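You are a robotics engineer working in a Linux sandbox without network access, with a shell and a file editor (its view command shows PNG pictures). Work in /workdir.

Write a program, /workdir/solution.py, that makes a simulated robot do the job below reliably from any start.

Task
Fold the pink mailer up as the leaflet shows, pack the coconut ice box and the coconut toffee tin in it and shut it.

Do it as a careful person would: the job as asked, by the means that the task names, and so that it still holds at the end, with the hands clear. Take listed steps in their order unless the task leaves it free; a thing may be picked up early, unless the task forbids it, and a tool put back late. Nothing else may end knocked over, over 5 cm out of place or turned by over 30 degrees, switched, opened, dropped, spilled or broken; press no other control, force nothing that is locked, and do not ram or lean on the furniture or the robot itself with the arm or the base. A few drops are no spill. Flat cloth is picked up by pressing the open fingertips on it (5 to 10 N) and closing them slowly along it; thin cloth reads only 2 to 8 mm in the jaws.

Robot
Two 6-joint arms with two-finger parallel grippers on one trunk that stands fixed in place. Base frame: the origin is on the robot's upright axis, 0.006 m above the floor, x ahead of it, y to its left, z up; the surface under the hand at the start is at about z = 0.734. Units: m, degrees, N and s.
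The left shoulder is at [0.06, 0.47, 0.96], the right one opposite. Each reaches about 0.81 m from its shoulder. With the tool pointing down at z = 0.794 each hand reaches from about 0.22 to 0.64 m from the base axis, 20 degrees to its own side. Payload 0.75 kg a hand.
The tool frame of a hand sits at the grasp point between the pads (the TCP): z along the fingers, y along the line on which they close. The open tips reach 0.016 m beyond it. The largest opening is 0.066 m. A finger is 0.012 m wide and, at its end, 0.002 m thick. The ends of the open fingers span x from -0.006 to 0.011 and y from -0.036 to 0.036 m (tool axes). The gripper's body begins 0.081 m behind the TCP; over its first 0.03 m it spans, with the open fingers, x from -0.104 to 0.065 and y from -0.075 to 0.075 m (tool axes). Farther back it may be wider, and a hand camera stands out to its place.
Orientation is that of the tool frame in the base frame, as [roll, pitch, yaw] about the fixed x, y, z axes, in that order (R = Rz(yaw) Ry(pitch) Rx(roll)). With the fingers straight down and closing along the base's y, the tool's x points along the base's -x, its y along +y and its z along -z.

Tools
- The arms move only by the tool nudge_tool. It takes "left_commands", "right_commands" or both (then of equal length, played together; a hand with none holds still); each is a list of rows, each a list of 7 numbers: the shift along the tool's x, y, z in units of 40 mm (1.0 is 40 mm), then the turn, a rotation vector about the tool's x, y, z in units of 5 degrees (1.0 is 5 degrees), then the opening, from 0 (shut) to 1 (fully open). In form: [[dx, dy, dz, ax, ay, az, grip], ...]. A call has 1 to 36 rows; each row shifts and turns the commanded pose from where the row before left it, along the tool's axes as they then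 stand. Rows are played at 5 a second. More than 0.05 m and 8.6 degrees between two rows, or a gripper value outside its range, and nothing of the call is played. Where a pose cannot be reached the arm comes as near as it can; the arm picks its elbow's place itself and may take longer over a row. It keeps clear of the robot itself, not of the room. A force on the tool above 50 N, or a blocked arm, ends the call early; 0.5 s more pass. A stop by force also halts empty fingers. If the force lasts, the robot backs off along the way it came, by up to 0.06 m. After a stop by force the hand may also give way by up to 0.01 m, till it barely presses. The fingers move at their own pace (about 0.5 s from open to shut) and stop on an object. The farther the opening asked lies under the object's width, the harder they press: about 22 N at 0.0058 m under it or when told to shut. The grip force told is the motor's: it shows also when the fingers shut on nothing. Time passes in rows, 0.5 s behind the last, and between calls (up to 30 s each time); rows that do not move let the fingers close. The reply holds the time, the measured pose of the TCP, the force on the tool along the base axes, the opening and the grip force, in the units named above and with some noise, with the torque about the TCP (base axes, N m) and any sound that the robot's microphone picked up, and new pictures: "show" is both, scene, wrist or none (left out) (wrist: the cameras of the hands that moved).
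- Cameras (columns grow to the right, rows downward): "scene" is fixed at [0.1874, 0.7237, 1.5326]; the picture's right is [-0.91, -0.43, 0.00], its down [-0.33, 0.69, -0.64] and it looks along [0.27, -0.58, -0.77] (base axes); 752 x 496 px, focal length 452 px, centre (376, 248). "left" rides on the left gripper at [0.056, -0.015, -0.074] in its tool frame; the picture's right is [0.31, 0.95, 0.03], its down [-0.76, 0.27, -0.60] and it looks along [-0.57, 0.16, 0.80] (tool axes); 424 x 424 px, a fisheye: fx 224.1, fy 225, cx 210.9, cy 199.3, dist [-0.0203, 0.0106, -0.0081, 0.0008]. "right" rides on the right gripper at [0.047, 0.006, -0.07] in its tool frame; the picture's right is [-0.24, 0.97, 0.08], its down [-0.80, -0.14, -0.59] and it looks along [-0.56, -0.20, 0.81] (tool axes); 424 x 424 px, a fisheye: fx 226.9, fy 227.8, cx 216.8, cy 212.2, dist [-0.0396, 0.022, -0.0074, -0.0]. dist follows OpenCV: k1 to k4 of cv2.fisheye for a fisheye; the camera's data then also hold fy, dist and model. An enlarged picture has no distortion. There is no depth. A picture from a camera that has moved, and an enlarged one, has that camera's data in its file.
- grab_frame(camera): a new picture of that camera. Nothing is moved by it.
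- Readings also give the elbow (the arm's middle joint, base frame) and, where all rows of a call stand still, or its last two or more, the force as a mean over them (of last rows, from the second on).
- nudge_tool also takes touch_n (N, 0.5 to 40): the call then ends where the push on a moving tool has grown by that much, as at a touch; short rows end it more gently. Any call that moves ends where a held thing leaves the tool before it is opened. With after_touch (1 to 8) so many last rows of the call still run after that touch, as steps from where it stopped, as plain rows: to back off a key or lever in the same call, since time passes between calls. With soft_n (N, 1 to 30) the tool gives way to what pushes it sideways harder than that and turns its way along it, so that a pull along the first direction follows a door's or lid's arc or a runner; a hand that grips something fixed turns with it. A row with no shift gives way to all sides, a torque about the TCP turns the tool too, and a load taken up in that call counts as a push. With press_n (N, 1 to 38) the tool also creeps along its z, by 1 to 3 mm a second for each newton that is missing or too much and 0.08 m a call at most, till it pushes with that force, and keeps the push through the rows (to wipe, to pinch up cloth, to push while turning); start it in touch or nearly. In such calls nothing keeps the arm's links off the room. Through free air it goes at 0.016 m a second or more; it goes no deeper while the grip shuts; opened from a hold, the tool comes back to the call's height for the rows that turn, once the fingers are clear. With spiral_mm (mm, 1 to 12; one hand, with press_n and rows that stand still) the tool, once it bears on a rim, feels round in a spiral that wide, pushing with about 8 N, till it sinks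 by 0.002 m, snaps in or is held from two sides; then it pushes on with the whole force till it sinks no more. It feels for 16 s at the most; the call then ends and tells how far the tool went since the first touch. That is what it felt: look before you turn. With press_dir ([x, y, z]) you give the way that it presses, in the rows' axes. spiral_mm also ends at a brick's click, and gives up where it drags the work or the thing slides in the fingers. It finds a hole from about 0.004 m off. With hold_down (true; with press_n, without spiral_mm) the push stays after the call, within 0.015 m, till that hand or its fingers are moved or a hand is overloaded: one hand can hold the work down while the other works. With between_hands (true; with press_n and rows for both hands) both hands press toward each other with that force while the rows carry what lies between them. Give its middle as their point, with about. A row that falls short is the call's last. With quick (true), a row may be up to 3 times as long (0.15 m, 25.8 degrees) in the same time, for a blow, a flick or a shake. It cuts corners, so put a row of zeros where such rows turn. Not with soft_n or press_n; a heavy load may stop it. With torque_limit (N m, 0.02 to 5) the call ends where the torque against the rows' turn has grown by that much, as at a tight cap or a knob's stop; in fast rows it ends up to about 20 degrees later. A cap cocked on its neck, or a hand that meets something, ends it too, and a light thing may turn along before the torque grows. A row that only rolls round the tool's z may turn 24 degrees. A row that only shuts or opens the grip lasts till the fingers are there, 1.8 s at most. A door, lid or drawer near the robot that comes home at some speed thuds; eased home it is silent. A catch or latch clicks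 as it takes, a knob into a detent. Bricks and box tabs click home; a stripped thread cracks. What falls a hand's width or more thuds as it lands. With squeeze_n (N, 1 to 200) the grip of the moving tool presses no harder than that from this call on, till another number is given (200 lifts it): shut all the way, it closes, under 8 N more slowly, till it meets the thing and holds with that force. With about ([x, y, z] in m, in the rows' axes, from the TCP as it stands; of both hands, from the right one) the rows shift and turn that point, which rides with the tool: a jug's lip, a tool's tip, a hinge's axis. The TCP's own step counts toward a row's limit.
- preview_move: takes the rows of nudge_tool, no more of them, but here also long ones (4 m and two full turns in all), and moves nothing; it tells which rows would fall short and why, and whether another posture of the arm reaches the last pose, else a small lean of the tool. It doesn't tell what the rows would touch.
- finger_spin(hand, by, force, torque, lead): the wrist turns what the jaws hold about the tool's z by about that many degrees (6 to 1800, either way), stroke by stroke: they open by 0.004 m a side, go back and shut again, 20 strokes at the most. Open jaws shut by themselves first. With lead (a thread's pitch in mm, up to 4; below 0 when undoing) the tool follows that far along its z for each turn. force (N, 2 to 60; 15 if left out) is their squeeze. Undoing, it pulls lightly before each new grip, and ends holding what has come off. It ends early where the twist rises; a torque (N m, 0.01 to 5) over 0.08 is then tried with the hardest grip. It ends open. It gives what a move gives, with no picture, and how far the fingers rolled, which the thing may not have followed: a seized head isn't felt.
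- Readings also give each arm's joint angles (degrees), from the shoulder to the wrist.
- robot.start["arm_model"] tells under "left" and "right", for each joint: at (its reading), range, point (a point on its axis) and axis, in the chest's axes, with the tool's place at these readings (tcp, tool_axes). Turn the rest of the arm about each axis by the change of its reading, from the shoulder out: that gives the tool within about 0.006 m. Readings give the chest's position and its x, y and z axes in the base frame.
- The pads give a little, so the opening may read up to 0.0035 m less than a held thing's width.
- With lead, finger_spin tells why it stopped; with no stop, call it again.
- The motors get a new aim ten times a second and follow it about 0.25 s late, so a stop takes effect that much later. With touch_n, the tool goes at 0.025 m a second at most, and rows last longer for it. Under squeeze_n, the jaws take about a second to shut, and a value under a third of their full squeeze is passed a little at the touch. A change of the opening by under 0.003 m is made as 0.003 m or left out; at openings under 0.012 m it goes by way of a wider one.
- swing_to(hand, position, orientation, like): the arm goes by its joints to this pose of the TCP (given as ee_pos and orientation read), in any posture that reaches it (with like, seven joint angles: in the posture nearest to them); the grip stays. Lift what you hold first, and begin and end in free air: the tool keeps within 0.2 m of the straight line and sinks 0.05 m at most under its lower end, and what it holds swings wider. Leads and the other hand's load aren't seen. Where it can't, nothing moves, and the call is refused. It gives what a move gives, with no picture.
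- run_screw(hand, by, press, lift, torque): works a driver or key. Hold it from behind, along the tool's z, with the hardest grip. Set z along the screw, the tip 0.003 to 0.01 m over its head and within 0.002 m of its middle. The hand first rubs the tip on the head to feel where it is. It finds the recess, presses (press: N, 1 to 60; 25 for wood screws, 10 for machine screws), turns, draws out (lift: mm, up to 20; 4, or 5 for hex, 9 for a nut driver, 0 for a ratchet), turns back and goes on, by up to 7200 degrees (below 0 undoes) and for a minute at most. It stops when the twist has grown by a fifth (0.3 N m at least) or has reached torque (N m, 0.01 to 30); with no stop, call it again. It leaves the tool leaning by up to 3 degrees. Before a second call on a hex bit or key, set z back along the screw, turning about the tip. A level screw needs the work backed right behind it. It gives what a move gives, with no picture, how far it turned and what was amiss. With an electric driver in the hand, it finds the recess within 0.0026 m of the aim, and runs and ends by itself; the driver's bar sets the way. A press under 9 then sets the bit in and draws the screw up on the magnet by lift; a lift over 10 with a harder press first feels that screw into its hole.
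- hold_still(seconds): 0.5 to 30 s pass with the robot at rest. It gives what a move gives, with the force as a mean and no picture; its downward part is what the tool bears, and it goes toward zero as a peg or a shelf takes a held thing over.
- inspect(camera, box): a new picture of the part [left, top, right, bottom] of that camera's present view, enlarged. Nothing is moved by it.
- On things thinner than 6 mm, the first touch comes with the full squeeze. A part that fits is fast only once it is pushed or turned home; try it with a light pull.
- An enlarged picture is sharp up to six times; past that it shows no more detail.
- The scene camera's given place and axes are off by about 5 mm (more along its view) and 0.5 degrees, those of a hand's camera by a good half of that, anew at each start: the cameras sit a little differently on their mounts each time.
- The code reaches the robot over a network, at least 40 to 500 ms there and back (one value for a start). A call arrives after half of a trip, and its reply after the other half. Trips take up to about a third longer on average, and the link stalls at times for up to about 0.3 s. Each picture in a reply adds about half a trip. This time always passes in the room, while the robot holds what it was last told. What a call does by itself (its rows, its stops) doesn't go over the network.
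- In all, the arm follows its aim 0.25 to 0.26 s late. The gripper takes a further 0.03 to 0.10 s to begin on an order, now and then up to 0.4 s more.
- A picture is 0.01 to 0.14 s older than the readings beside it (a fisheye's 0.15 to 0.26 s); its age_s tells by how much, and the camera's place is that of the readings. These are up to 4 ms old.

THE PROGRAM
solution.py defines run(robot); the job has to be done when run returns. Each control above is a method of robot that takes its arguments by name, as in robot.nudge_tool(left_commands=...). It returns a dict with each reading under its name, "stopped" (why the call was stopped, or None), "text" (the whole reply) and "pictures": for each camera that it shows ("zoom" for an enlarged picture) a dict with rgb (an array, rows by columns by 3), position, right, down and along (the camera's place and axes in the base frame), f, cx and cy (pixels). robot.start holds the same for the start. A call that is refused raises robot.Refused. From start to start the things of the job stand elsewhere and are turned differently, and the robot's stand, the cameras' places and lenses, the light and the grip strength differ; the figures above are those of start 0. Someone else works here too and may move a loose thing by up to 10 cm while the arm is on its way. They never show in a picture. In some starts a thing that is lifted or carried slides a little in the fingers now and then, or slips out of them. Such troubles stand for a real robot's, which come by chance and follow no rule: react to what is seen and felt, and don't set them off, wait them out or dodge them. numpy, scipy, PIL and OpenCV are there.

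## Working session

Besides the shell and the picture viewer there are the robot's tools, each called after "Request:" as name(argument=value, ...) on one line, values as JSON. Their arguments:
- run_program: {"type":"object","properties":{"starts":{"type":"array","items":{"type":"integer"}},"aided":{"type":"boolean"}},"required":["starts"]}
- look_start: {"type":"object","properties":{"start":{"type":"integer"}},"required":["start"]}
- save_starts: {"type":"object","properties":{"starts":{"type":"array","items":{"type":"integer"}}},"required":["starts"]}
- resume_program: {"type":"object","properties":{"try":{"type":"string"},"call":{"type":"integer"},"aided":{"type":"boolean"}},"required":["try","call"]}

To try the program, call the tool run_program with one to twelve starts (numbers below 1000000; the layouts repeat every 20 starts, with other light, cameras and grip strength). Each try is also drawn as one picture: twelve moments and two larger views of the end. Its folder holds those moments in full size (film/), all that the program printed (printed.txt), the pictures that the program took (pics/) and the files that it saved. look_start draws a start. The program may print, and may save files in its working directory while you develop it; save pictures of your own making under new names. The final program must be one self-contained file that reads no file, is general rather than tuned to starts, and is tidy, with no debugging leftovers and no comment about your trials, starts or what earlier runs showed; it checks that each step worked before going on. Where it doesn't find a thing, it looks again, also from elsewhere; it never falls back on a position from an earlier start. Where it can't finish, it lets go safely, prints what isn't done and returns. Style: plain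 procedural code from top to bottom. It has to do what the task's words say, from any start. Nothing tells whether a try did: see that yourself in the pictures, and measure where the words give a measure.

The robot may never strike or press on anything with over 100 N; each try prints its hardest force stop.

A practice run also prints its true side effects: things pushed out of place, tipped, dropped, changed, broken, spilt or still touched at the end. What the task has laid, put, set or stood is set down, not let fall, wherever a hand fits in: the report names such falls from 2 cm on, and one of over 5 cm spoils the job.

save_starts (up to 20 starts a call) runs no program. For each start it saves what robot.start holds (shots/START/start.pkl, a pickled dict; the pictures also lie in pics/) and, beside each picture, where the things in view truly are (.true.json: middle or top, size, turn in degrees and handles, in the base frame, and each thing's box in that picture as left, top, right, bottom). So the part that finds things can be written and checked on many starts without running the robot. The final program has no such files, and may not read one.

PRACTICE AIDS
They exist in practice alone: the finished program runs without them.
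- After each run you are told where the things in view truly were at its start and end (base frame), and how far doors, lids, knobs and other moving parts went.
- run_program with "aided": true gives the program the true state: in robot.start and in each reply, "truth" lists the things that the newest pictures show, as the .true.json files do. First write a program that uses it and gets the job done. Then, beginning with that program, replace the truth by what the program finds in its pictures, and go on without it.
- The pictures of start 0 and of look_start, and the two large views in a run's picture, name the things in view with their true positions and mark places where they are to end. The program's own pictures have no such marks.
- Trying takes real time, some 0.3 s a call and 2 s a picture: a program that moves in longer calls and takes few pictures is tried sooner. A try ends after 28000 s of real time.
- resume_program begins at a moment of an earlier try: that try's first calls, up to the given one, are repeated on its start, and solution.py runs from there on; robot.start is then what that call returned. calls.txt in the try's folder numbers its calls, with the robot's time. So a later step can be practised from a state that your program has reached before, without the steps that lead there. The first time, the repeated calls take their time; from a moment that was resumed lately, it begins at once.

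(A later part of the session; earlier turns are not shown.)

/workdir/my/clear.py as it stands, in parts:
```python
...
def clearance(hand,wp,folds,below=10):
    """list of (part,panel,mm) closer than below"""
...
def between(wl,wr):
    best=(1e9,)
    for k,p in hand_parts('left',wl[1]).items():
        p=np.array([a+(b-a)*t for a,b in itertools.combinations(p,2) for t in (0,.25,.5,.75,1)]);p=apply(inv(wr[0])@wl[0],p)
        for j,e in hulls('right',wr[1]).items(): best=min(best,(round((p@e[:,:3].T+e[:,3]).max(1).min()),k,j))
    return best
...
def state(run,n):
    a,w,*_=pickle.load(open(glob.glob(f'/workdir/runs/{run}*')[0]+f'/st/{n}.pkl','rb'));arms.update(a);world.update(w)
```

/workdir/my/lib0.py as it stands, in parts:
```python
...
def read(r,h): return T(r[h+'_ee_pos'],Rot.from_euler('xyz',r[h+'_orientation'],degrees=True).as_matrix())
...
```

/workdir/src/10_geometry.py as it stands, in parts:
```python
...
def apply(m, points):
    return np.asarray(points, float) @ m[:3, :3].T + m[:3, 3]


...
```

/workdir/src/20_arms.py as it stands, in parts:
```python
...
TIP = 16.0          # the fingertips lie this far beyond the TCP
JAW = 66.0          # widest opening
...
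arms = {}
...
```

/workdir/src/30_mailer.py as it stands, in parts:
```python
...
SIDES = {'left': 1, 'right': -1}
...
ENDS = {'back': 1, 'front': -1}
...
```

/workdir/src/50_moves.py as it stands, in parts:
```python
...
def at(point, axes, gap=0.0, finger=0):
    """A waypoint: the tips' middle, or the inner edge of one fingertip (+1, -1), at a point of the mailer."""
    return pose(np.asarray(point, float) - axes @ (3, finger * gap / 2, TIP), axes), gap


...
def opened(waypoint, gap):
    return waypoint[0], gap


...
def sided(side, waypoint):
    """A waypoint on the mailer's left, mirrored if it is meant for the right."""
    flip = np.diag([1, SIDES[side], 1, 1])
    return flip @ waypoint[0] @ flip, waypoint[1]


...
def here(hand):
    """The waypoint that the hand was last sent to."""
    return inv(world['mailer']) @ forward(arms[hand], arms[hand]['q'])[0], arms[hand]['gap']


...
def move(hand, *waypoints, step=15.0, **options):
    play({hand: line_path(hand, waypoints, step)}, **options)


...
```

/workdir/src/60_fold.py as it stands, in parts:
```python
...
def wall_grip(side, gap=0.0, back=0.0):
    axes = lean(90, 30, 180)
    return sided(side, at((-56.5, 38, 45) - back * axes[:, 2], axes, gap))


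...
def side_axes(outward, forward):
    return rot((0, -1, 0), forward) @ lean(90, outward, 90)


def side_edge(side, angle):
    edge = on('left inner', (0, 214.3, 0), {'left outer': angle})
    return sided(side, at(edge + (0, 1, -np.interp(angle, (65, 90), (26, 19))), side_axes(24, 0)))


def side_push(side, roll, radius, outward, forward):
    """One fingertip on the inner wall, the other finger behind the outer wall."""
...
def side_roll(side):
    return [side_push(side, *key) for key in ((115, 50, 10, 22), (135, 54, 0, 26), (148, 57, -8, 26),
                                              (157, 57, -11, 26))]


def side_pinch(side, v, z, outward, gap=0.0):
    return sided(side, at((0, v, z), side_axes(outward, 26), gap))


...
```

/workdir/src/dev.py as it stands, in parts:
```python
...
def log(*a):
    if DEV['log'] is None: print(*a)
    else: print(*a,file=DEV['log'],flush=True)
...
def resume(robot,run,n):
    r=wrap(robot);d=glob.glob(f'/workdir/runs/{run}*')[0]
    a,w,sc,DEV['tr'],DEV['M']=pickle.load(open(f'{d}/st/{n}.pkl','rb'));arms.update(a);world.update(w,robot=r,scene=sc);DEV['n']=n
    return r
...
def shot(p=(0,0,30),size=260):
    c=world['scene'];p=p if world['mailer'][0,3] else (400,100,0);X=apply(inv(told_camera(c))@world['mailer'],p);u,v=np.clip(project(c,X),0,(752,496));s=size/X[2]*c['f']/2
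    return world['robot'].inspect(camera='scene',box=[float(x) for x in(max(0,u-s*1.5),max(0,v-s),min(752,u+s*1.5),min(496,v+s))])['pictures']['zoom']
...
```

```bash
cd /workdir && cat src/10_geometry.py src/20_arms.py src/50_moves.py
```

```text
"""Fold the pink mailer, pack the coconut ice box and the coconut toffee tin in it, and shut it.

Both hand cameras first look at the flat mailer from many postures, which places it and corrects the arms'
readings. From then on a model of its panels is fitted to the pink outline before and after every step. One
hand holds the mailer while the other folds; each crease is folded so far over that it springs back square.
STEPS, at the end, lists the job in order.
"""
import re

import cv2
import numpy as np
from scipy.optimize import least_squares
from scipy.spatial.transform import Rotation

# ---------------------------------------------------------------- geometry (mm, degrees)

RAD = np.pi / 180
inv = np.linalg.inv
norm = np.linalg.norm


def sin(a):
    return np.sin(a * RAD)


def cos(a):
    return np.cos(a * RAD)


def unit(v):
    v = np.asarray(v, float)
    return v / np.maximum(norm(v, axis=-1, keepdims=True), 1e-12)


def skew(a):
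    return np.array([[0, -a[2], a[1]], [a[2], 0, -a[0]], [-a[1], a[0], 0]])


def rot(axis, angle):
    k = skew(axis)
    return np.eye(3) + sin(angle) * k + (1 - cos(angle)) * k @ k


def rot_z(angle):
    return rot((0, 0, 1), angle)


def pose(p, r=np.eye(3)):
    m = np.eye(4)
    m[:3, :3], m[:3, 3] = r, p
    return m


def offset(x):
    """The pose for a shift x[:3] and a rotation vector x[3:]."""
    return pose(x[:3], rot(unit(x[3:6]), norm(x[3:6])))


def twist(a, b):
    """Shift and rotation vector that lead from pose a to pose b."""
    return np.r_[b[:3, 3] - a[:3, 3], Rotation.from_matrix(b[:3, :3] @ a[:3, :3].T).as_rotvec() / RAD]


def blend(a, b, share):
    step = twist(a, b) * share
    return pose(a[:3, 3] + step[:3], offset(step)[:3, :3] @ a[:3, :3])


def apply(m, points):
    return np.asarray(points, float) @ m[:3, :3].T + m[:3, 3]


def level_pose(x):
    """The pose for x, y, z and a turn about the upright."""
    return pose(x[:3], rot_z(x[3]))


def heading(m):
    return np.arctan2(m[1, 0], m[0, 0]) / RAD


def squared_up(columns):
    u, _, vt = np.linalg.svd(np.column_stack(columns))
    return u @ vt


def lean(toward, tilt, jaws):
    """Tool axes: the jaws close along azimuth `jaws`, then the wrist leans toward azimuth `toward`."""
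    down = rot_z(jaws - 90) @ np.diag([-1.0, 1, -1])
    return rot((-sin(toward), cos(toward), 0), tilt) @ down


# ---------------------------------------------------------------- the arms

HANDS = ('left', 'right')
TIP = 16.0          # the fingertips lie this far beyond the TCP
JAW = 66.0          # widest opening
PARK = np.array([5.0, -18, 105, 0, 80, 5])
FRICTION = np.array([0.19, 0.54, 0.39, 0.18, 0.26, 0.21])     # lag of each joint behind its aim
FRICTION_PER_LOAD = np.array([0, 0.075, 0, 0, 0, 0])
SAG_PER_LOAD = np.array([0, -0.175, -0.10, -0.54, -0.2, 0])
GIVE = np.array([0.35, 0.21, 0.22, 0.3, 0.2, 2.7])           # degrees per N m
DECK = np.array([180, 833])                                  # front edge and top of the robot's own deck
HAND_BALLS = np.array([(-86, 0, -115, 35), (0, 52, -92, 31), (0, -52, -92, 31), (50, -4, -76, 24), (0, 50, -50, 22),
                       (0, -50, -50, 22), (0, 0, -140, 40), (0, 0, -200, 45)])  # the hand's bulk: centres, radii
FINGER = ((0, 4, 3), (45, 20, 24), (66, 22, 42), (85, 22, 46))  # behind its tip: half its width, its thickness

arms = {}
world = {}


def check(condition, trouble):
    if not condition:
        raise RuntimeError(trouble)


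def make_arm(start, hand):
    m, six = start['arm_model'][hand], [0, 1, 3, 4, 5, 6]
    chest = 1000 * np.array(start['chest position'])
    return dict(at=np.array(m['at'])[six], limits=np.array(m['range'])[six],
                point=1000 * np.array(m['point'])[six] + chest, axis=unit(np.array(m['axis'])[six]),
                tool=pose(1000 * np.array(m['tcp']) + chest, squared_up(m['tool_axes'])),
                zero=np.zeros(6), mount=np.zeros(6), way=np.zeros(6), gap=JAW, hold=None)


def forward(arm, q):
    """Tool pose, Jacobian and joint places for the joint angles q."""
    r, t = np.eye(3), np.zeros(3)
    points, axes = np.zeros((6, 3)), np.zeros((6, 3))
    for i in range(6):
        points[i], axes[i] = r @ arm['point'][i] + t, r @ arm['axis'][i]
        r = r @ rot(arm['axis'][i], q[i] - arm['at'][i])
        t = points[i] - r @ arm['point'][i]
    tool = pose(t, r) @ arm['tool']
    return tool, np.vstack([np.cross(axes, tool[:3, 3] - points).T * RAD, axes.T]), points


def inverse(arm, goal, q):
    """Joint angles near q for the tool pose; the fingertips' place counts more than their lean."""
    low, high = arm['limits'][:, 0] + arm['zero'] + 4, arm['limits'][:, 1] + arm['zero'] - 4
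    low[2] = 22
    q, weight = np.clip(q, low, high), np.array([1, 1, 1, 0.3, 0.3, 0.3])
    reach = pose((0, 0, TIP))
    for _ in range(25):
        tool, jac, _ = forward(arm, q)
        miss = twist(tool @ reach, goal @ reach)
        jac[:3] -= skew(tool[:3, 2] * TIP) @ jac[3:] * RAD
        jac *= weight[:, None]
        for _ in range(2):
            step = np.linalg.solve(jac.T @ jac + 0.002 * np.eye(6), jac.T @ (miss * weight))
            jac[:, ((q <= low) & (step < 0)) | ((q >= high) & (step > 0))] = 0
        if np.abs(step).max() < 0.01:
            break
        q = np.clip(q + step * min(1, 20 / np.abs(step).max()), low, high)
    return q, miss


def gravity_load(arm, q):
    tool, jac, p = forward(arm, q)
    masses = ((0.3 * p[1] + 0.7 * p[2], 7.7, 1), (0.4 * p[2] + 0.6 * p[4], 7.3, 2),
              (0.45 * tool[:3, 3] + 0.55 * p[4], 9.3, 4))
    return sum(weight / 1000 * (np.cross(at - p, (0, 0, -1)) * jac[3:].T).sum(1) * (np.arange(6) <= last)
               for at, weight, last in masses)


def lag(arm, q, way):
    """How far the aim has to lead each joint to keep it moving that way."""
    load = gravity_load(arm, q)
    return way * (FRICTION + FRICTION_PER_LOAD * np.abs(load)) + SAG_PER_LOAD * load


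def read_pose(reply, hand):
    return pose(1000 * np.array(reply[hand + '_ee_pos']),
                Rotation.from_euler('xyz', reply[hand + '_orientation'], degrees=True).as_matrix())


def take_readings(reply):
    world['reply'] = reply
    world['clicks'] += reply['text'].count('click')
    for hand, arm in arms.items():
        q = np.delete(reply[hand + '_joint angles'], 2)
        tool, jac, _ = forward(arm, q)
        arm['read_tool'] = read_pose(reply, hand)
        q += np.linalg.solve(jac.T @ jac + 4 * np.eye(6), jac.T @ twist(tool, arm['read_tool']))
        arm['read'] = q
        arm['width'] = 1000 * reply[hand + '_gripper_width']


def true_joints(arm):
    return arm['read'] + arm['zero']


def true_tool(hand):
    return forward(arms[hand], true_joints(arms[hand]))[0]


def swing_aim(hand, aim, like):
    arm, angles = arms[hand], Rotation.from_matrix(aim[:3, :3]).as_euler('xyz', degrees=True)
    take_readings(world['robot'].swing_to(hand=hand, position=(aim[:3, 3] / 1000).tolist(),
                                          orientation=angles.tolist(), like=np.insert(like, 2, 0).tolist()))
    arm['aim'] = aim
    if world['reply']['stopped']:
        arm.update(aim=arm['read_tool'], q=true_joints(arm))
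        check('left the tool' in world['reply']['text'], f'the {hand} arm was stopped in a swing')


def swing(hand, q, splits=2):
    """Swing to a posture, in parts if the arc is too wide; this also makes the robot's aim known."""
    arm = arms[hand]
    read = q - arm['zero']
    way = np.clip((read - arm['read']) / 0.5, -1, 1)
    try:
        swing_aim(hand, forward(arm, read + lag(arm, read, way))[0], read)
    except world['robot'].Refused as refusal:
        if not splits:
            raise RuntimeError(f'the {hand} arm cannot swing there: {refusal}')
        swing(hand, (true_joints(arm) + q) / 2, splits - 1)
        swing(hand, q, splits - 1)
    arm.update(q=q, way=way)


def wait(seconds):
    take_readings(world['robot'].hold_still(seconds=seconds))


def row_between(a, b, gap):
    step = twist(np.eye(4), inv(a) @ b)
    return [*(step[:3] / 40).tolist(), *(step[3:] / 5).tolist(), float(np.clip(gap / JAW, 0, 1))]


def play(paths, **options):
    """Run the hands together through lists of (true joint angles, jaw gap), one entry a row."""
    plan = []
    state = {hand: {key: arms[hand][key] for key in ('q', 'way', 'aim', 'gap')} for hand in paths}
    for i in range(max(len(path) for path in paths.values())):
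        before, state, parts = state, {}, 1
        for hand, path in paths.items():
            arm, old = arms[hand], before[hand]
            q, gap = path[min(i, len(path) - 1)]
            way = np.clip(old['way'] + (q - old['q']) / 0.04, -1, 1)
            read = q - arm['zero']
            aim = forward(arm, read + lag(arm, read, way))[0]
            state[hand] = dict(q=q, way=way, aim=aim, gap=gap)
            step = twist(old['aim'], aim)
            parts = max(parts, int(norm(step[:3]) / 49) + 1, int(norm(step[3:]) / 8.5) + 1)
        for k in range(1, parts):
            plan.append({hand: dict(state[hand], aim=blend(before[hand]['aim'], state[hand]['aim'], k / parts))
                         for hand in paths})
        plan.append(state)
    while plan:
        chunk = plan[:36 if len(plan) > 72 or len(plan) <= 36 else len(plan) // 2]
        rows = {}
        for hand in paths:
            aims = [arms[hand]['aim']] + [state[hand]['aim'] for state in chunk]
            rows[hand + '_commands'] = [row_between(a, b, state[hand]['gap'])
                                        for a, b, state in zip(aims, aims[1:], chunk)]
        reply = world['robot'].nudge_tool(**rows, **options)
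        take_readings(reply)
        let_go = re.search(r'stopped in row (\d+).*left the tool', reply['text'])
        shortfalls = [max(2000 * float(metres), float(degrees))
                      for metres, degrees in re.findall(r'short by ([\d.]+) m and ([\d.]+) degrees', reply['text'])]
        if let_go:
            chunk = chunk[:int(let_go.group(1))]
        for hand, arm in arms.items():
            if reply['stopped'] and hand not in paths:      # a stop also relaxes the arm that holds still
                arm['aim'] = arm['read_tool']
                if let_go and arm['hold']:
                    play({hand: [(arm['q'], arm['gap'])]})
        for hand in paths:
            arms[hand].update(chunk[-1][hand])
        if let_go or not reply['stopped'] and 0 < max(shortfalls, default=0) < 7:
            for hand in paths:
                swing_aim(hand, arms[hand]['aim'], arms[hand]['read'])
        elif reply['stopped'] or 'hand out of reach' in reply['text']:
            for hand in paths:
                swing(hand, true_joints(arms[hand]))
            raise RuntimeError('an arm was stopped on its way')
        plan = plan[len(chunk):]


# ---------------------------------------------------------------- moves in the mailer's frame

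def at(point, axes, gap=0.0, finger=0):
    """A waypoint: the tips' middle, or the inner edge of one fingertip (+1, -1), at a point of the mailer."""
    return pose(np.asarray(point, float) - axes @ (3, finger * gap / 2, TIP), axes), gap


def shifted(waypoint, u=0.0, v=0.0, z=0.0):
    return pose((u, v, z)) @ waypoint[0], waypoint[1]


def opened(waypoint, gap):
    return waypoint[0], gap


def on(panel, point, folds):
    return apply(panel_poses(folds)[panel], point)


def carried(waypoint, panel, folds):
    """A waypoint on the flat blank, taken along by a panel."""
    return panel_poses(folds)[panel] @ waypoint[0], waypoint[1]


def sided(side, waypoint):
    """A waypoint on the mailer's left, mirrored if it is meant for the right."""
    flip = np.diag([1, SIDES[side], 1, 1])
    return flip @ waypoint[0] @ flip, waypoint[1]


def ended(end, waypoint):
    """A waypoint at the mailer's back, mirrored if it is meant for the front."""
    return np.diag([ENDS[end], 1, 1, 1]) @ waypoint[0] @ np.diag([1, ENDS[end], 1, 1]), waypoint[1]


def here(hand):
    """The waypoint that the hand was last sent to."""
    return inv(world['mailer']) @ forward(arms[hand], arms[hand]['q'])[0], arms[hand]['gap']


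def distance_to(goal):
    """How far the mailer is from a pose; a degree counts as 3 mm."""
    return norm(twist(world['mailer'], goal) * (1, 1, 1, 3, 3, 3))


def missed(hand, waypoint):
    """How far the fingertips are from a waypoint."""
    return apply(inv(world['mailer']) @ true_tool(hand), (3, 0, TIP)) - apply(waypoint[0], (3, 0, TIP))


def posture(hand, waypoint, flipped=False):
    """Joint angles for a waypoint, with the elbow up and the wrist bent the usual or the other way."""
    arm, goal = arms[hand], world['mailer'] @ waypoint[0]
    tool, _, p = forward(arm, np.zeros(6))
    wrist = apply(goal @ inv(tool), p[4]) - p[1]
    upper, fore = p[2] - p[1], norm(p[4] - p[2])
    span = min(norm(wrist), norm(upper) + fore - 1)
    bend = np.arccos(span / (norm(upper) + fore)) / RAD
    crank = np.arctan2(upper[0], upper[2]) / RAD
    way = np.sign(arm['axis'][0, 2])
    q = np.array([way * np.arctan2(wrist[1], wrist[0]) / RAD, np.arccos(unit(wrist)[2]) / RAD - bend - crank,
                  2 * bend + crank, 0, 0, 0])
    turn = Rotation.from_matrix(forward(arm, q)[0][:3, :3].T @ goal[:3, :3])
    q[3:] = turn.as_euler('ZYZ', degrees=True) * (way, 1, way)
    if flipped:
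        q[3:] = q[3] % 360 - 180, -q[4], q[5] % 360 - 180
    return inverse(arm, goal, q)


def line_path(hand, waypoints, step, turn=6.0, start=None):
    """Rows along straight lines of the fingertips through the waypoints."""
    arm, reach = arms[hand], pose((0, 0, TIP))
    q, gap = start or (arm['q'], arm['gap'])
    last, rows = forward(arm, q)[0] @ reach, []
    for tool, end_gap in waypoints:
        there = world['mailer'] @ tool @ reach
        way = twist(last, there)
        n = int(max(norm(way[:3]) / step, norm(way[3:]) / turn, abs(end_gap - gap) / 22) - 1e-3) + 1
        for k in range(1, n + 1):
            new = inverse(arm, blend(last, there, k / n) @ inv(reach), q)[0]
            parts = int(np.abs(new - q).max() / 11) + 1
            rows += [(q + (new - q) * j / parts, gap + (end_gap - gap) * k / n) for j in range(1, parts + 1)]
            q = new
        last, gap = there, end_gap
    return rows


def bulk(arm, q):
    """Centres of the balls that stand for the hand and the forearm."""
    tool, _, p = forward(arm, q)
    return np.vstack([apply(tool, HAND_BALLS[:, :3]), p[4] + np.outer((0.2, 0.4), p[2] - p[4])])


def awkwardness(arm, q, obstacles):
    """How near a posture comes to a straight wrist, where the arm loses its way, to the deck or to obstacles."""
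    centres = np.array([bulk(arm, q), bulk(arm, q - arm['zero'])])      # the robot shuns its deck by its readings
    space = norm(np.maximum(centres[..., ::2] - DECK, 0), axis=2).min(0)
    if len(obstacles):
        space = np.minimum(space, norm(centres[0, :, None] - obstacles, axis=2).min(1))
    return max(16 - abs(q[4]), 0) + max(12 - (space - [*HAND_BALLS[:, 3], 40, 40]).min(), 0)


def best_posture(hand, waypoints, obstacles=()):
    """The posture for the first waypoint from which the arm follows the others best, and how badly it does."""
    arm, options = arms[hand], []
    for flipped in (False, True):
        first, miss = posture(hand, waypoints[0], flipped)
        q, worst = first, norm(miss) + awkwardness(arm, first, obstacles)
        for waypoint in waypoints[1:]:
            rows = line_path(hand, [waypoint], 30, 15, (q, waypoint[1]))
            q = rows[-1][0]
            worst = max(worst, norm(twist(forward(arm, q)[0], world['mailer'] @ waypoint[0])),
                        *[awkwardness(arm, row[0], obstacles) for row in rows])
        options.append((worst + 0.002 * np.abs(first - arm['q']).sum() + 0.3 * flipped, first, worst))
    return min(options, key=lambda option: option[0])[1:]


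def approach(hand, *waypoints):
    """Swing to the first waypoint; the wrist is turned over well away from the work."""
    arm = arms[hand]
    q = best_posture(hand, waypoints)[0]
    if q[4] * arm['q'][4] < 0 or np.abs(q - arm['q'])[3:].max() > 110:
        swing(hand, np.r_[PARK[:3], arm['q'][3:]])
        swing(hand, np.r_[PARK[:3], q[3:]])
    swing(hand, q)


def move(hand, *waypoints, step=15.0, **options):
    play({hand: line_path(hand, waypoints, step)}, **options)


def go_and_open(hand, waypoint):
    approach(hand, waypoint)
    if arms[hand]['gap'] < JAW:
        play({hand: [(arms[hand]['q'], JAW)] * 2})


def park(hand):
    swing(hand, np.r_[PARK[:3], arms[hand]['q'][3:]])
    swing(hand, PARK)


def withdraw(hand):
    """Let go of whatever the hand touches and take it out of the way."""
    arm = arms[hand]
    arm['hold'] = None
    tool = inv(world['mailer']) @ true_tool(hand)
    if tool[2, 3] < 260:
        free = shifted((tool, min(arm['width'] + 10, JAW)), z=3)
        back = shifted(free, *(-65 * tool[:3, 2]))
        for waypoint in (free, back, shifted(back, z=np.clip(230 - back[0][2, 3], 0, 130))):
            try:
                move(hand, waypoint, waypoint, step=10, squeeze_n=200)
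            except RuntimeError:
                continue
    park(hand)


def pressing(hand, force, gap, rows=4):
    """Rows that build up a force (N, the mailer's axes) on what the fingers touch."""
    arm = arms[hand]
    q = true_joints(arm)
    torque = forward(arm, q)[1][:3].T @ world['mailer'][:3, :3] @ force / RAD / 1000
    return [(q + GIVE * torque * k / rows, gap) for k in range(1, rows + 1)]
```

```bash
cd /workdir && cat src/dev.py; cat R; cat T; cat b.sh; ./T 68 286 326 054
```

```text
# ======== dev only
import pickle, time, copy, glob, types, traceback, os
np.set_printoptions(precision=1,suppress=True,linewidth=220)
DEV=dict(n=0,tag='',tr={},log=None)
def log(*a):
    if DEV['log'] is None: print(*a)
    else: print(*a,file=DEV['log'],flush=True)
NAMES={'front wall':'front','back wall':'back','tuck flap':'tuck','lid':'lid'}
for _s in SIDES: NAMES.update({_s+' outer wall':_s+' outer',_s+' inner wall':_s+' inner',_s+' wall top':_s+' top',_s+' lid wing':_s+' wing',_s+' front ear':_s+' front ear',_s+' back ear':_s+' back ear'})
def short(n): return n if ' ' not in n else ''.join(w[0] for w in n.split()).upper()
def fmt(f): return ' '.join(f'{short(k)}={f[k]:.0f}' for k in PANELS if k in f and abs(f[k])>.4)
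def note_truth(r):
    if 'truth' not in r: return
    t={x['name'].replace('pink mailer ',''):x for x in r['truth']};DEV['fresh']=list(t);DEV.setdefault('things',{}).update(t)
    f={NAMES[k]:v['now'] for k,v in t.items() if k in NAMES};DEV['tr'].update(f);m=t.get('pink mailer')
    if m: DEV['M']=pose(1000*np.array(m['centre'])-[0,0,1.5],rot_z(m['yaw']+90))
    s=f"{m and (m['centre'],m['yaw']+90,m['tilt'])} {fmt(f)}"
    if s!=DEV.get('last'): log('      T',DEV['n'],s)
    DEV['last']=s
def tipat(hand,finger=0,plan=False):
    a=arms[hand];X=forward(a,a['q'])[0] if plan else true_tool(hand)
    return apply(inv(world['mailer'])@X,(3,finger*a['width']/2,TIP))
def snap(step=False):
    if DEV.get('kept')==DEV['n']: return
    if step: DEV['kept']=DEV['n']
    if DEV['log']: pickle.dump((arms,{a:b for a,b in world.items() if a not in('robot','scene')},{a:b for a,b in world.get('scene',{}).items() if np.size(b)<20},DEV['tr'],DEV.get('M')),open(f"st/{DEV['n']}.pkl",'wb'))
def wrap(robot):
    DEV['log']=open('log.txt','w');os.makedirs('st',exist_ok=True)
    def mk(name):
        def f(**k):
            if name not in('nudge_tool','swing_to'): snap()
            r=getattr(robot,name)(**k);DEV['n']+=1
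            if name in('grab_frame','inspect'):
                note_truth(r);snap()
                if 'heard' in r['text']: log('   !',DEV['n'],name,re.findall('heard.*',r['text']))
            elif name!='preview_move':
                extra=[l for l in r['text'].split('\n') if not l.startswith(('left_','right_','clock','chest','left joints','right joints','stops so far'))]
                if extra and name=='nudge_tool' or r['stopped'] or 'heard' in r['text']: log('   !',DEV['n'],str(extra)[:230])
            return r
        return f
    return types.SimpleNamespace(start=robot.start,Refused=robot.Refused,**{n:mk(n) for n in('nudge_tool','swing_to','grab_frame','inspect','hold_still','preview_move')})
def resume(robot,run,n):
    r=wrap(robot);d=glob.glob(f'/workdir/runs/{run}*')[0]
    a,w,sc,DEV['tr'],DEV['M']=pickle.load(open(f'{d}/st/{n}.pkl','rb'));arms.update(a);world.update(w,robot=r,scene=sc);DEV['n']=n
    return r
_play=play
def play(paths,**o):
    snap()
    try: _play(paths,**o)
    finally:
      r=world['reply']
      for h in paths:
        if 'mailer' in world and not DEV.get('quiet'): log(DEV['n'],f"{r['clock']:.0f}s",[f.name for f in traceback.extract_stack() if f.name not in('play','move')][-1],h[0],tipat(h,plan=True),'err',tipat(h)-tipat(h,plan=True),'F',(world['mailer'][:3,:3].T@r[h+'_contact_force']).round().astype(int),f"w{arms[h]['width']:.1f}",arms[h]['read'].round().astype(int))
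    who=[f.name for f in traceback.extract_stack() if f.name not in('play','move')][-1]
    if who in SHOTS: h=list(paths)[-1];shot(tipat(h),250)
def shot(p=(0,0,30),size=260):
    c=world['scene'];p=p if world['mailer'][0,3] else (400,100,0);X=apply(inv(told_camera(c))@world['mailer'],p);u,v=np.clip(project(c,X),0,(752,496));s=size/X[2]*c['f']/2
    return world['robot'].inspect(camera='scene',box=[float(x) for x in(max(0,u-s*1.5),max(0,v-s),min(752,u+s*1.5),min(496,v+s))])['pictures']['zoom']
_run,_hp,_co,_tm,_ft,_gl,_wait=run,hand_picture,carry_out,track_mailer,find_thing,glance,wait
SHOTS={'bend_side','regain_side','roll_side','shut_lid','hover_over','loosen'}
def main(robot):
    world['scene']=robot.start['pictures']['scene'];_run(wrap(robot))
def from_step(robot,r,n,first,last=99):
    resume(robot,r,n)
    for s in STEPS[first:last]:
        if not carry_out(*s): break
def run(robot):
    try: main(robot)
    except Exception as e: log('ABORT',repr(e),[(f.name,f.lineno) for f in traceback.extract_tb(e.__traceback__)][-5:]);shot()
def carry_out(title,step,*a):
    def f(*a):
        snap(True);log('STEP',[s[0] for s in STEPS].index(title),'at',DEV['n'],title)
        try: step(*a)
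        except Exception as e: log('TROUBLE',DEV['n'],repr(e),[f.name for f in traceback.extract_tb(e.__traceback__)][1:5]);shot((0,0,60),400);raise
        if step is calibrate:
            for x in arms.values(): log('  cal',len(x['views']),x['zero'],x['mount'])
            if 'M' in DEV: world['M0']=world['mailer']@inv(DEV['M'])
            log('CAL',twist(DEV.get('M',np.eye(4)),world['mailer']),round(solve_calibration(),2))
    return _co(title,f,*a)
def wait(s):
    _wait(s)
    if s>=5: shot((0,0,60),330)
def off(m): return twist(world['M0']@DEV['M'],m)[[0,1,5]] if 'M0' in world else ''
def track_mailer(p,m,f,loose):
    o=_tm(p,m,f,loose)
    if DEV['log']: log('LOOK',DEV['n'],np.r_[o[0][:2,3],heading(o[0])],'moved',twist(m,o[0])[[0,1,5]],'off',off(o[0]),o[2],round(o[3],2),' '.join(f'{short(k)}={o[1][k]:.0f}' for k in {'back',*loose}))
    return o
def glance(h):
    m=world['mailer'];shot();r=_gl(h);log('GLANCE',DEV['n'],r,'before',off(m),'after',off(world['mailer']),'moved',twist(m,world['mailer'])[[0,1,5]]);return r
def find_thing(p,n,*a):
    r=_ft(p,n,*a)
    if DEV['log']: log('FIND',DEV['n'],n,r and f"{r['top']} in mailer {apply(inv(world['mailer']),r['top'])[:2]} turn {(r['turn']-heading(world['mailer'])+90)%180-90:.0f} w {r['width']:.1f} q {r['shown']:.2f}")
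    return r
def hand_picture(hand):
    p=_hp(hand);os.makedirs('hp',exist_ok=True);fresh=DEV.get('fresh',[]);who=[f.name for f in traceback.extract_stack()]
    pickle.dump(dict(pic={k:v for k,v in p.items() if k not in('maps','votes','usable','light')},hand=hand,who=who[-7:],things=DEV.get('things'),fresh=fresh,tr=DEV['tr'],M=DEV.get('M'),tool={h:true_tool(h) for h in HANDS},width={h:arms[h]['width'] for h in HANDS},world={a:b for a,b in world.items() if a not in('robot','scene','reply')},panels=()),open(f"hp/{DEV['n']:03d}.pkl",'wb'))
    return p
#!/usr/bin/env python3
# R patterns: per roll: back/front angle, top-strip angle after each move ('*' = click), slips of the ear lift in that start
import sys,glob,re
for d in sorted(sum([glob.glob('/workdir/runs/'+p) for p in sys.argv[1:]],[])):
    t=open(d+'/log.txt').read();out=[];tr={};side=None;lifts=len(re.findall(' lift_ear ',t))//5
    for l in t.split('\n'):
        m=re.match(r'\d+ \d+s (\w+) (\w)',l)
        if m and m.group(1) in('bend_side','regain_side'):
            if side is None: out.append('|'+m.group(2))
            side=m.group(2).upper();first=True
        elif m and m.group(1) in('go_and_open','withdraw'): side=None
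        if l.startswith('      T'):
            tr.update(re.findall(r'(\w+)=(-?\d+)',l))
            if side:
                if not first: out.append(tr.get(side+'T','?')+(f"(b{tr.get('back')})" if out[-1][0]=='|' else ''))
                first=False
        if side and 'click' in l: out.append('*')
    print(d[-11:].replace('start',''),lifts,' '.join(out)[:150])
#!/usr/bin/env python3
# T start from to [run]: compact log; truth lines show only what changed
import sys,glob,re
a=sys.argv;d=sorted(glob.glob(f'/workdir/runs/{a[4] if len(a)>4 else ""}*_start{a[1]}'))[-1];lo,hi=int(a[2]),int(a[3]);n=0;st={};pose=None
import os;only=os.environ.get('O')
for l in open(d+'/log.txt'):
    l=re.sub(r'\s+',' ',l).replace('[ ','[').replace(' ]',']').strip();m=re.match(r'(?:T |! |LOOK |FIND |STEP \d+ at )?(\d+) ',l)
    if m: n=int(m.group(1))
    if l.startswith('T '):
        p=re.search(r'\(\[(.*?)\], (.*?), (.*?)\)',l);o=''
        if p:
            q=[round(1000*float(x)) for x in p.group(1).split(',')][:2]+[round(float(p.group(2))),round(float(p.group(3)))]
            if pose is None or max(abs(x-y) for x,y in zip(q,pose))>1: o=f'@{q[0]},{q[1]},{q[2]}'+(f' tilt{q[3]}' if q[3] else '');pose=q
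        for k,v in re.findall(r'(\w+)=(-?\d+)',l):
            if abs(st.get(k,0)-int(v))>2: o+=f' {k}={v}';st[k]=int(v)
        l=f'  T{n} {o}' if o else ''
    elif l.startswith('LOOK') and not os.environ.get('K'): l=''
    else:
        m=re.match(r'(\d+) \d+s (\w+) (\w) \[(.*?)\] err \[(.*?)\] F \[(.*?)\] (w\S+) (.*)',l)
        if m:
            f=lambda s:' '.join(str(round(float(x))) for x in s.split());big=max(abs(float(x)) for x in m.group(5).split())>3.5
            l=f'{m.group(1)} {m.group(2)} {m.group(3)} [{f(m.group(4))}] e[{f(m.group(5))}] F[{m.group(6)}] {m.group(7)}'+(' '+m.group(8) if os.environ.get('J') else '')
            if only and not big: l=''
    if l and lo<=n<=hi: print(l[:170])
#!/bin/bash
# build a dev solution from src/[0-9]*.py + dev + experiment files
cd /workdir; cat src/[0-9]*.py src/dev.py $(for x in "$@"; do echo src/$x.py; done) > solution.py; python3 -m py_compile solution.py
python3 my/lint.py
  T286  back=88
STEP 10 at 286 fold the right walls
291 raise_side l [-56 50 78] e[2 0 0] F[2 -4 -4] w2.2
292 raise_side r [0 -208 45] e[-1 -1 3] F[-6 -3 0] w0.0
293 raise_side l [-56 38 45] e[0 2 -1] F[-4 8 6] w2.2
293 raise_side r [0 -186 59] e[0 -2 0] F[-4 -5 1] w0.0
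294 raise_side r [0 -86 114] e[-1 -1 0] F[-4 -6 1] w0.0
295 carry l [-59 5 45] e[0 2 -2] F[-3 5 2] w2.2
295 carry r [-5 -120 114] e[1 1 0] F[6 5 -3] w0.0
  T296 @386,67,5 RO=84 RT=6 RI=5
GLANCE 298 True before [-1.6 -3.8 -1.7] after [0.2 1.7 -0.2] moved [1.8 5.5 1.5]
299 bend_side r [2 -58 61] e[1 4 3] F[1 2 4] w66.0
  T300  back=83 RO=90 RT=73 RI=13
301 roll_side r [-2 -71 16] e[3 0 4] F[-3 -9 4] w37.0
  T302  RT=90 RI=66
303 roll_side r [0 -82 20] e[1 0 2] F[2 3 -1] w12.0
  T304  RFE=90 RT=69 RI=111
305 roll_side r [0 -80 22] e[1 -1 0] F[4 6 0] w8.2
  T306 @385,65,4
307 roll_side r [0 -88 15] e[2 0 9] F[-10 -19 10] w18.1
309 roll_side r [0 -80 22] e[0 -2 -2] F[5 7 0] w8.2
311 roll_side r [0 -88 15] e[3 0 8] F[-10 -21 10] w18.6
  T312 @386,64,4 tilt2
313 roll_side r [0 -80 22] e[1 -2 -3] F[5 7 -4] w8.2
  T314 @385,65,4
315 roll_side r [0 -88 15] e[3 0 8] F[-10 -22 10] w18.7
317 roll_side r [0 -80 22] e[0 -2 -4] F[4 6 -4] w8.5
319 roll_side r [0 -88 15] e[1 0 8] F[-8 -15 8] w18.1
  T320 @384,64,3 tilt2 front=91
321 roll_side r [-25 -74 100] e[0 2 -1] F[-1 -1 -3] w35.0
  T322 @382,62,2 tilt1 RBE=87 RO=52 RT=49 RI=66
324 go_and_open r [-60 -135 180] e[1 0 1] F[3 4 -1] w66.0
```

```bash
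cd /workdir && ./R '05*' '047*' '048*' '049*' | cut -c1-130; ./T 44 280 330 051 | grep -E 'roll_side|bend_side|  T|click' | head -30
```

```text
047_25 3 |r 99(b86) 69 66 * 80 80 |l 99(b88) 69 71 * 81 81
047_27 2 |r 98(b86) 69 75 * 81 81 |l 99(b88) 69 69 * 81 81
047_28 3 |r 98(b86) 69 68 * 80 80 |l 99(b88) 69 72 * 81 81
047_29 4 |r 99(b86) 69 69 * 80 80 |l 98(b88) 69 69 * 80 80
047_30 2 |r 99(b88) 70 69 70 72 73 74 76 76 77 77 |l 98(b88) 69 72 74 78 * 80 80
047_32 4 |r 96(b85) 69 69 79 80 * 80 80 |l 99(b88) 71 71 * 80 80
048_33 3 |r 99(b86) 69 67 * 80 80 |l 99(b88) 70 70 * 80 80
048_35 3 |r 98(b86) 70 68 * 80 80 |l 99(b88) 70 69 * 80 80
048_36 2 |r 99(b86) 66 73 * 94 89 |l 99(b88) 65 71 * 94 92
048_37 2 |r 99(b88) 68 75 * 93 91 |l 99(b88) 68 73 * 90 88
048_38 2 |r 99(b86) 69 67 * 82 82 |l 98(b88) 69 73 * 82 82
048_39 2 |r 99(b86) 67 65 * 85 84 |l 99(b88) 63 70 * 89 86
049_36 0 
050_36 0 
051_40 3 |r 99(b86) 68 72 * 86 85 |l 99(b88) 68 71 * 82 82
051_41 2 |r 99(b87) 69 74 * 94 93 |l 98(b88) 69 77 * 94 92
051_42 2 |r 99(b86) 68 64 * 84 83 |l 99(b89) 66 70 * 90 89
051_43 3 |r 99(b86) 70 69 * 80 80 |l 99(b88) 69 71 * 81 81
051_44 2 |r 90(b84) 69 71 69 70 * 80 80 |l 98(b88) 69 72 * 81 81
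051_46 4 |r 99(b86) 70 65 * 80 80 |l 99(b88) 69 71 * 80 80
052_45 2 |r 99(b87) 69 71 75 * 90 89 |l 99(b88) 68 70 78 * 92 91
052_47 2 |r 99(b86) 68 72 72 * 94 92 |l 99(b88) 66 71 * 94 93
052_48 2 
052_49 2 |r 99(b86) 66 71 69 * 94 90 |l 98(b88) 62 70 * 94 91
052_50 2 |r 99(b86) 68 64 * 85 84 |l 99(b88) 68 71 * 91 89
052_51 2 |r 99(b86) 69 70 70 * 94 93 |l 99(b88) 63 71 * 94 91
053_52 2 
053_53 2 
053_54 2 
053_55 2 
053_66 2 
053_68 5 
054_52 2 |r 98(b87) 69 70 74 * 90 89 |l 99(b88) 69 70 * 83 83
054_53 2 |r 99(b86) 64 68 * 89 86 |l 99(b88) 66 70 * 92 89
054_54 2 |r 96(b86) 97 69 70 72 * 81 81 |l 99(b88) 69 70 71 * 80 80
054_55 2 |r 99(b87) 99 68 74 * 94 93 |l 98(b88) 65 71 * 88 87
054_66 2 |r 94(b85) 69 70 70 * 82 81 |l 99(b88) 69 72 * 81 82
054_68 4 |r 90(b84) 69 68 69 71 71 70 71 68 69 49 |r 55(b85) 64 65 65 65 66 66 66 65 66 37 |r 38(b88) 39 17 39 17 36 18 34 18 35 3
280 bend_side r [2 -58 61] e[0 1 2] F[0 0 3] w65.9
  T281  RO=91 RT=75 RI=12
282 roll_side r [-2 -71 16] e[10 -2 11] F[-2 -11 10] w38.1
  T283  RT=90 RI=61
284 roll_side r [0 -82 25] e[5 -3 2] F[2 -1 0] w15.5
  T285  RFE=90 RT=69 RI=111
287 roll_side r [-2 -71 16] e[5 -4 4] F[-5 -14 6] w38.1
  T288  RFE=96 RI=86
289 roll_side r [0 -82 20] e[4 -3 2] F[3 1 -1] w14.1
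  T290 @388,70,6 RFE=90 RI=111
293 roll_side r [0 -80 22] e[3 -3 2] F[2 2 0] w8.5
! 295 ['heard: click, click']
295 roll_side r [0 -88 15] e[3 0 8] F[-5 -13 9] w18.9
  T296 @389,69,4 RT=80 RI=100
297 roll_side r [-25 -74 100] e[0 0 3] F[0 0 -3] w34.8
  T310 @387,68,4 RT=91 RI=88
326 bend_side l [2 58 61] e[0 -1 3] F[2 -1 3] w65.9
  T327 @387,65,3 LO=87 LT=78 LI=12
328 roll_side l [-2 71 16] e[0 -2 2] F[-2 4 3] w37.7
  T329  LFE=91 LO=90 LT=98 LI=58
330 roll_side l [0 82 18] e[0 -4 3] F[0 -4 0] w12.6
```

```bash
cd /workdir && grep -E '^      T (29[0-9]|30[0-9]|31[0-9]|32[0-2]) ' runs/054_start68/log.txt | cut -c1-200; ./P 054_start68 299 322 4 380; cat my/clear.py
```

```text
      T 296 ([0.386, 0.067, 0.734], 5.0, 0) front=89 lid=1 LFE=95 LBE=91 LT=1 RFE=94 RBE=91 RO=84 RT=6 RI=5 RW=1
      T 300 ([0.386, 0.066, 0.734], 5.0, 0) front=89 back=83 lid=1 LFE=95 LBE=91 RFE=94 RBE=91 RO=90 RT=73 RI=13 RW=1
      T 302 ([0.386, 0.066, 0.734], 5.0, 0) front=89 back=84 LFE=95 LBE=91 LT=1 RFE=95 RBE=93 RO=90 RT=90 RI=66 RW=1
      T 304 ([0.386, 0.067, 0.735], 4.0, 0) front=89 back=84 LFE=95 LBE=91 LT=1 RFE=90 RBE=90 RO=90 RT=69 RI=111 RW=1
      T 306 ([0.385, 0.065, 0.734], 4.0, 0) front=89 back=84 LFE=95 LBE=91 LT=1 RFE=90 RBE=90 RO=90 RT=68 RI=112 RW=1
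      T 308 ([0.385, 0.064, 0.736], 4.0, 1) front=89 back=84 LFE=95 LBE=91 LO=1 LT=1 RFE=90 RBE=90 RO=90 RT=69 RI=111 RW=1
      T 310 ([0.384, 0.064, 0.734], 4.0, 0) front=89 back=84 LFE=95 LBE=91 LO=1 LT=1 RFE=90 RBE=90 RO=90 RT=71 RI=109 RW=1
      T 312 ([0.386, 0.064, 0.737], 4.0, 2) front=90 back=84 LFE=95 LBE=91 LO=2 LT=1 RFE=90 RBE=90 RO=90 RT=71 RI=109 RW=1
      T 314 ([0.385, 0.065, 0.734], 4.0, 0) front=90 back=84 LFE=95 LBE=91 LO=1 LT=1 RFE=90 RBE=90 RO=90 RT=70 RI=110 RW=1
      T 316 ([0.386, 0.064, 0.736], 4.0, 1) front=90 back=84 LFE=95 LBE=91 LO=2 LT=1 RFE=90 RBE=90 RO=90 RT=71 RI=109 RW=1
      T 318 ([0.384, 0.064, 0.735], 3.0, 0) front=90 back=84 LFE=95 LBE=91 LO=1 LT=1 RFE=90 RBE=90 RO=90 RT=68 RI=112 RW=1
      T 320 ([0.384, 0.064, 0.737], 3.0, 2) front=91 back=84 LFE=95 LBE=91 LO=2 LT=1 RFE=90 RBE=90 RO=90 RT=69 RI=111 RW=1
      T 322 ([0.382, 0.062, 0.736], 2.0, 1) front=90 lid=0 LFE=95 LBE=91 LO=1 LT=1 RFE=89 RBE=87 RO=52 RT=49 RI=66 RW=1
[300, 302, 304, 306, 308, 310, 312, 314, 316, 318, 320, 322]
from scipy.spatial import ConvexHull
import itertools
def hand_parts(hand,gap):
    def box(x,y,s): return [(a,b,16-c) for a in x for b in y for c in s]
    P={}
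    for f in (1,-1):
        g=gap/2
        P['f%+d'%f]=[(3+k*w,f*(g+t),16-s) for s,w,T in ((0,3,2),(8,7,6),(45,19,22),(66,21,30),(97,21,42)) for k in (1,-1) for t in (0,T)]
    P['body']=box((-22,22),(-75,75),(97,122))+box((-40,30),(-30,30),(97,127))
    P['motor']=box((-27,27),(-27,27),(127,240))
    P['cam']=box((-110,-62),(-22,22),(112,150))+box((-40,),(-15,15),(125,150))
    y=-15 if hand=='left' else 6
    P['eye']=box((35,66),(y-12,y+12),(80,105))
    return {k:np.array(v,float) for k,v in P.items()}
_H={}
def hulls(hand,gap):
    k=(hand,round(gap))
    if k not in _H: _H[k]={n:ConvexHull(p).equations for n,p in hand_parts(*k).items()}
    return _H[k]
def _grid():
    G={}
    for n,(_,_,_,o) in PANELS.items():
        o=np.array(o);pts=[a+(b-a)*t for a,b in zip(o,np.roll(o,-1,0)) for t in np.linspace(0,1,int(norm(b-a)/3)+2)]
        pts+=[(u,v) for u in np.arange(o[:,0].min(),o[:,0].max(),4) for v in np.arange(o[:,1].min(),o[:,1].max(),4) if cv2.pointPolygonTest(np.float32(o),(u,v),False)>0]
        G[n]=np.c_[np.array(pts),np.full(len(pts),1.5)]
    return G
GRID=_grid()
def clearance(hand,wp,folds,below=10):
    """list of (part,panel,mm) closer than below"""
    T=inv(wp[0]);PP=panel_poses(folds);out=[]
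    for n,g in GRID.items():
        p=apply(T@PP[n],g)
        for k,e in hulls(hand,wp[1]).items():
            d=(p@e[:,:3].T+e[:,3]).max(1).min()-1.5
            if d<below: out.append(f'{k}/{short(n)}:{d:.0f}')
    for k,p in hand_parts(hand,wp[1]).items():
        d=apply(wp[0],p)[:,2].min()
        if d<below: out.append(f'{k}/table:{d:.0f}')
    return ' '.join(out)
def between(wl,wr):
    best=(1e9,)
    for k,p in hand_parts('left',wl[1]).items():
        p=np.array([a+(b-a)*t for a,b in itertools.combinations(p,2) for t in (0,.25,.5,.75,1)]);p=apply(inv(wr[0])@wl[0],p)
        for j,e in hulls('right',wr[1]).items(): best=min(best,(round((p@e[:,:3].T+e[:,3]).max(1).min()),k,j))
    return best
def draw(img,pic,cam,tool,hand,gap,col=(0,255,0)):
    for k,p in hand_parts(hand,gap).items():
        px=project(pic,apply(inv(cam)@tool,p));cv2.polylines(img,[cv2.convexHull(np.int32(px))],True,col,1)
def view(items,folds,az=200,el=25,size=330,scale=.75,centre=(0,0,90)):
    img=np.full((size,size,3),255,np.uint8);d=np.array([cos(az)*cos(el),sin(az)*cos(el),sin(el)]);r=np.array([-sin(az),cos(az),0]);u=np.cross(d,r)
    pr=lambda p:np.int32(np.c_[(p-centre)@r,-(p-centre)@u]*scale+size/2)
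    L=[]
    for n,P in panel_poses(folds).items():
        p=apply(P,np.c_[PANELS[n][3],np.full(len(PANELS[n][3]),1.5)]);s=.6+.4*abs(P[:3,2]@d);L.append(((p@d).mean(),pr(p),(170*s,160*s,250*s)))
    for h,wp in items:
        for k,p in hand_parts(h,wp[1]).items():
            p=apply(wp[0],p);L.append(((p@d).mean(),cv2.convexHull(pr(p))[:,0],(120,170,120) if h=='left' else (190,150,110)))
    for _,px,c in sorted(L,key=lambda x:x[0]):
        o=img.copy();cv2.fillPoly(o,[px],c);img=cv2.addWeighted(o,.75,img,.25,0);cv2.polylines(img,[px],True,(0,0,0),1)
    return img
BOX={k:90 for k in PANELS if k not in('floor','lid','tuck','left wing','right wing')}
def minclear(hand,wp,folds,skip=()):
    c=[(int(x.split(':')[1]),x) for x in clearance(hand,wp,folds,40).split() if not any(s in x for s in skip)]
    return min(c) if c else (40,'')
def state(run,n):
    a,w,*_=pickle.load(open(glob.glob(f'/workdir/runs/{run}*')[0]+f'/st/{n}.pkl','rb'));arms.update(a);world.update(w)
```

```bash
cd /workdir && cat my/env.py; cat > my/t10.py <<'EOF'
exec(open('/workdir/my/env.py').read());exec(open('/workdir/my/clear.py').read())
state('054_start68',300)
F={'front':90,'back':88,**{s+' '+e+' ear':92 for s in SIDES for e in ENDS}}
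s='right'
W=[side_edge(s,a) for a in (40,65,78,90)]+[side_push(s,30,44,22,6),opened(side_push(s,60,46,19,12),JAW),opened(side_push(s,90,47,16,18),JAW),opened(side_roll(s)[0],62),*side_roll(s)[1:],side_pinch(s,82,18,-11,12),side_pinch(s,80.5,22,0,8),side_pinch(s,87.5,23,-18,18)]
for w in W:
    print(apply(w[0],(3,0,TIP)).round(),[x for x in clearance(s,w,F,25).split() if any(k in x for k in('lid','tuck','RW','back'))],between(wall_grip('left',3),w))
EOF
python3 my/t10.py; for d in runs/05[124]*; do echo -n "${d: -11} "; awk '/STEP 10/{f=1} /STEP 11/{f=0} f&&/^      T/{if(match($0,/back=[0-9]+/))printf "%s:%s ",$2,substr($0,RSTART+5,RLENGTH-5)} /STEP 9/{g=1} g&&!f&&/^      T/{if(match($0,/back=[0-9]+/))b=substr($0,RSTART+5,RLENGTH-5)} /STEP 10/{printf "before %s | ",b;g=0}' $d/log.txt | cut -c1-90; done
```

```text
import glob,sys,json
for _f in sorted(glob.glob('/workdir/src/[0-9]*.py'))+['/workdir/src/dev.py']: exec(compile(open(_f).read(),_f,'exec'))
sys.path.insert(0,'/workdir/my');from mm import montage
def load_start(i):
    s=pickle.load(open(f'/workdir/shots/{i}/start.pkl','rb'));T={}
    for c in ['scene','left','right']:
        for t in json.load(open(f'/workdir/shots/{i}/pics/000_{c}.true.json'))['things']: T[t['name']]=t
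    return s,T
def load_pic(f):
    p=json.load(open(f[:-4]+'.json'));p['rgb']=cv2.imread(f)[:,:,::-1].copy();return p
def hp(pattern='*',who=None):
    for f in sorted(glob.glob(f'/workdir/runs/{pattern}/hp/*.pkl')):
        d=pickle.load(open(f,'rb'));d['name']=f.split('/')[-3].replace('start','')+'/'+f[-7:-4]
        if who is None or who in d['who']: yield d
[   0. -186.   59.] [] (151, 'eye', 'body')
[   0. -141.   94.] [] (109, 'eye', 'body')
[   0. -113.  107.] [] (102, 'eye', 'body')
[  0. -86. 113.] [] (95, 'eye', 'eye')
[  1. -73. 104.] ['cam/tuck:20'] (75, 'eye', 'body')
[  2. -63.  86.] ['cam/tuck:7'] (47, 'eye', 'body')
[  3. -58.  61.] ['cam/lid:20', 'cam/tuck:-1'] (30, 'eye', 'body')
[  2. -59.  40.] ['cam/lid:8', 'cam/tuck:-2', 'cam/RW:14'] (24, 'eye', 'f+1')
[  0. -62.  28.] ['cam/lid:6', 'cam/tuck:6', 'cam/RW:12'] (10, 'eye', 'body')
[ -1. -67.  20.] ['cam/lid:6', 'cam/tuck:11', 'cam/RW:8'] (11, 'eye', 'body')
[ -2. -71.  16.] ['cam/lid:5', 'cam/tuck:13', 'cam/RW:8'] (18, 'eye', 'body')
[  0. -82.  18.] ['cam/lid:4', 'cam/tuck:10', 'cam/RW:6'] (21, 'eye', 'body')
[  0. -80.  22.] ['cam/lid:6', 'cam/tuck:9', 'cam/RW:7'] (29, 'eye', 'body')
[  0. -88.  23.] ['cam/lid:2', 'cam/tuck:8', 'cam/RW:8'] (20, 'f+1', 'body')
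051_start40 before 85 | 286:83 288:86 290:86 292:85 294:85 296:88 300:88 
051_start41 before 89 | 327:86 329:87 331:87 335:87 337:87 339:88 343:88 
051_start42 before 87 | 361:84 363:86 365:86 367:86 369:86 371:88 375:88 
051_start43 before 86 | 335:83 337:83 339:83 341:86 343:86 345:86 347:86 349:88 353:88 
051_start44 before 86 | 277:84 281:84 283:84 285:84 288:84 290:84 294:84 296:84 298:88 302:88 
051_start46 before 87 | 301:83 303:86 305:86 307:86 309:86 311:88 315:88 
052_start45 before 89 | 276:87 278:87 280:87 282:87 284:87 287:87 290:87 292:87 294:88 298:88 
052_start47 before 87 | 268:87 275:84 277:84 279:84 281:86 283:86 286:86 289:86 291:86 293:88 297:88 
052_start48 052_start49 before 87 | 290:84 292:86 294:86 297:86 300:86 302:86 304:88 308:88 
052_start50 before 87 | 284:85 286:86 288:86 290:86 292:86 294:88 298:88 
052_start51 before 88 | 283:85 285:86 287:86 290:86 293:86 295:86 297:88 301:88 
054_start52 before 89 | 289:86 291:86 293:86 295:87 297:87 300:86 303:86 305:86 307:88 311:88 
054_start53 before 86 | 286:84 288:86 290:86 292:86 294:86 296:88 300:88 
054_start54 before 85 | 289:82 292:86 294:86 296:85 299:85 302:84 304:84 306:88 310:88 
054_start55 before 88 | 288:86 291:87 293:87 295:87 297:86 299:87 305:88 
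054_start66 before 87 | 283:84 285:85 287:86 290:85 293:85 295:85 297:88 301:88 
054_start68 before 88 | 300:83 302:84 304:84 306:84 308:84 310:84 312:84 314:84 316:84 318:84 320:84 3
```

```bash
cd /workdir && ls runs/054_start68/st | sort -n | tr '\n' ' ' | grep -o '28[0-9].* 31[0-9].pkl'; cat > src/x1.py <<'EOF'
def pinch2(side,v,z,outward,forward,gap=0.0,u=0):
    return sided(side, at((u, v, z), side_axes(outward, forward), gap))
def main(robot):
    resume(robot,'054_start68',304);s='right'
    def mv(*w,**k): move(s,*w,**k);shot((0,-70,50),220)
    log('E0 plain wring')
    mv(opened(here(s),17),pinch2(s,80.5,22,0,26,15),pinch2(s,80.5,22,0,26),pinch2(s,80.5,22,0,26))
    mv(pinch2(s,83,19,-10,26),pinch2(s,87.5,15,-18,26),pinch2(s,87.5,15,-18,26))
    log('E1 more forward')
    for _ in range(2):
        mv(opened(here(s),23),pinch2(s,80.5,22,0,31,15),pinch2(s,80.5,22,0,31),pinch2(s,80.5,22,0,31))
        mv(pinch2(s,83,19,-10,31),pinch2(s,87.5,15,-18,31),pinch2(s,87.5,15,-18,31))
    log('E2 straight drag')
    for out in (0,4):
      for _ in range(2):
        mv(opened(here(s),arms[s]['width']+5),pinch2(s,80.5,24,0,31,15),pinch2(s,80.5,24,0,31),pinch2(s,80.5,24,0,31))
        mv(pinch2(s,80.5-out*.4,20,out,31),pinch2(s,80.5-out*.4,-2,out,31),step=4)
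EOF
./b.sh x1
```

```text
283.pkl 284.pkl 285.pkl 286.pkl 287.pkl 288.pkl 289.pkl 290.pkl 291.pkl 292.pkl 293.pkl 294.pkl 295.pkl 296.pkl 297.pkl 298.pkl 299.pkl 300.pkl 301.pkl 302.pkl 303.pkl 304.pkl 305.pkl 306.pkl 307.pkl 308.pkl 309.pkl 310.pkl 311.pkl 312.pkl 313.pkl 314.pkl 315.pkl 316.pkl 317.pkl 318.pkl 319.pkl
```

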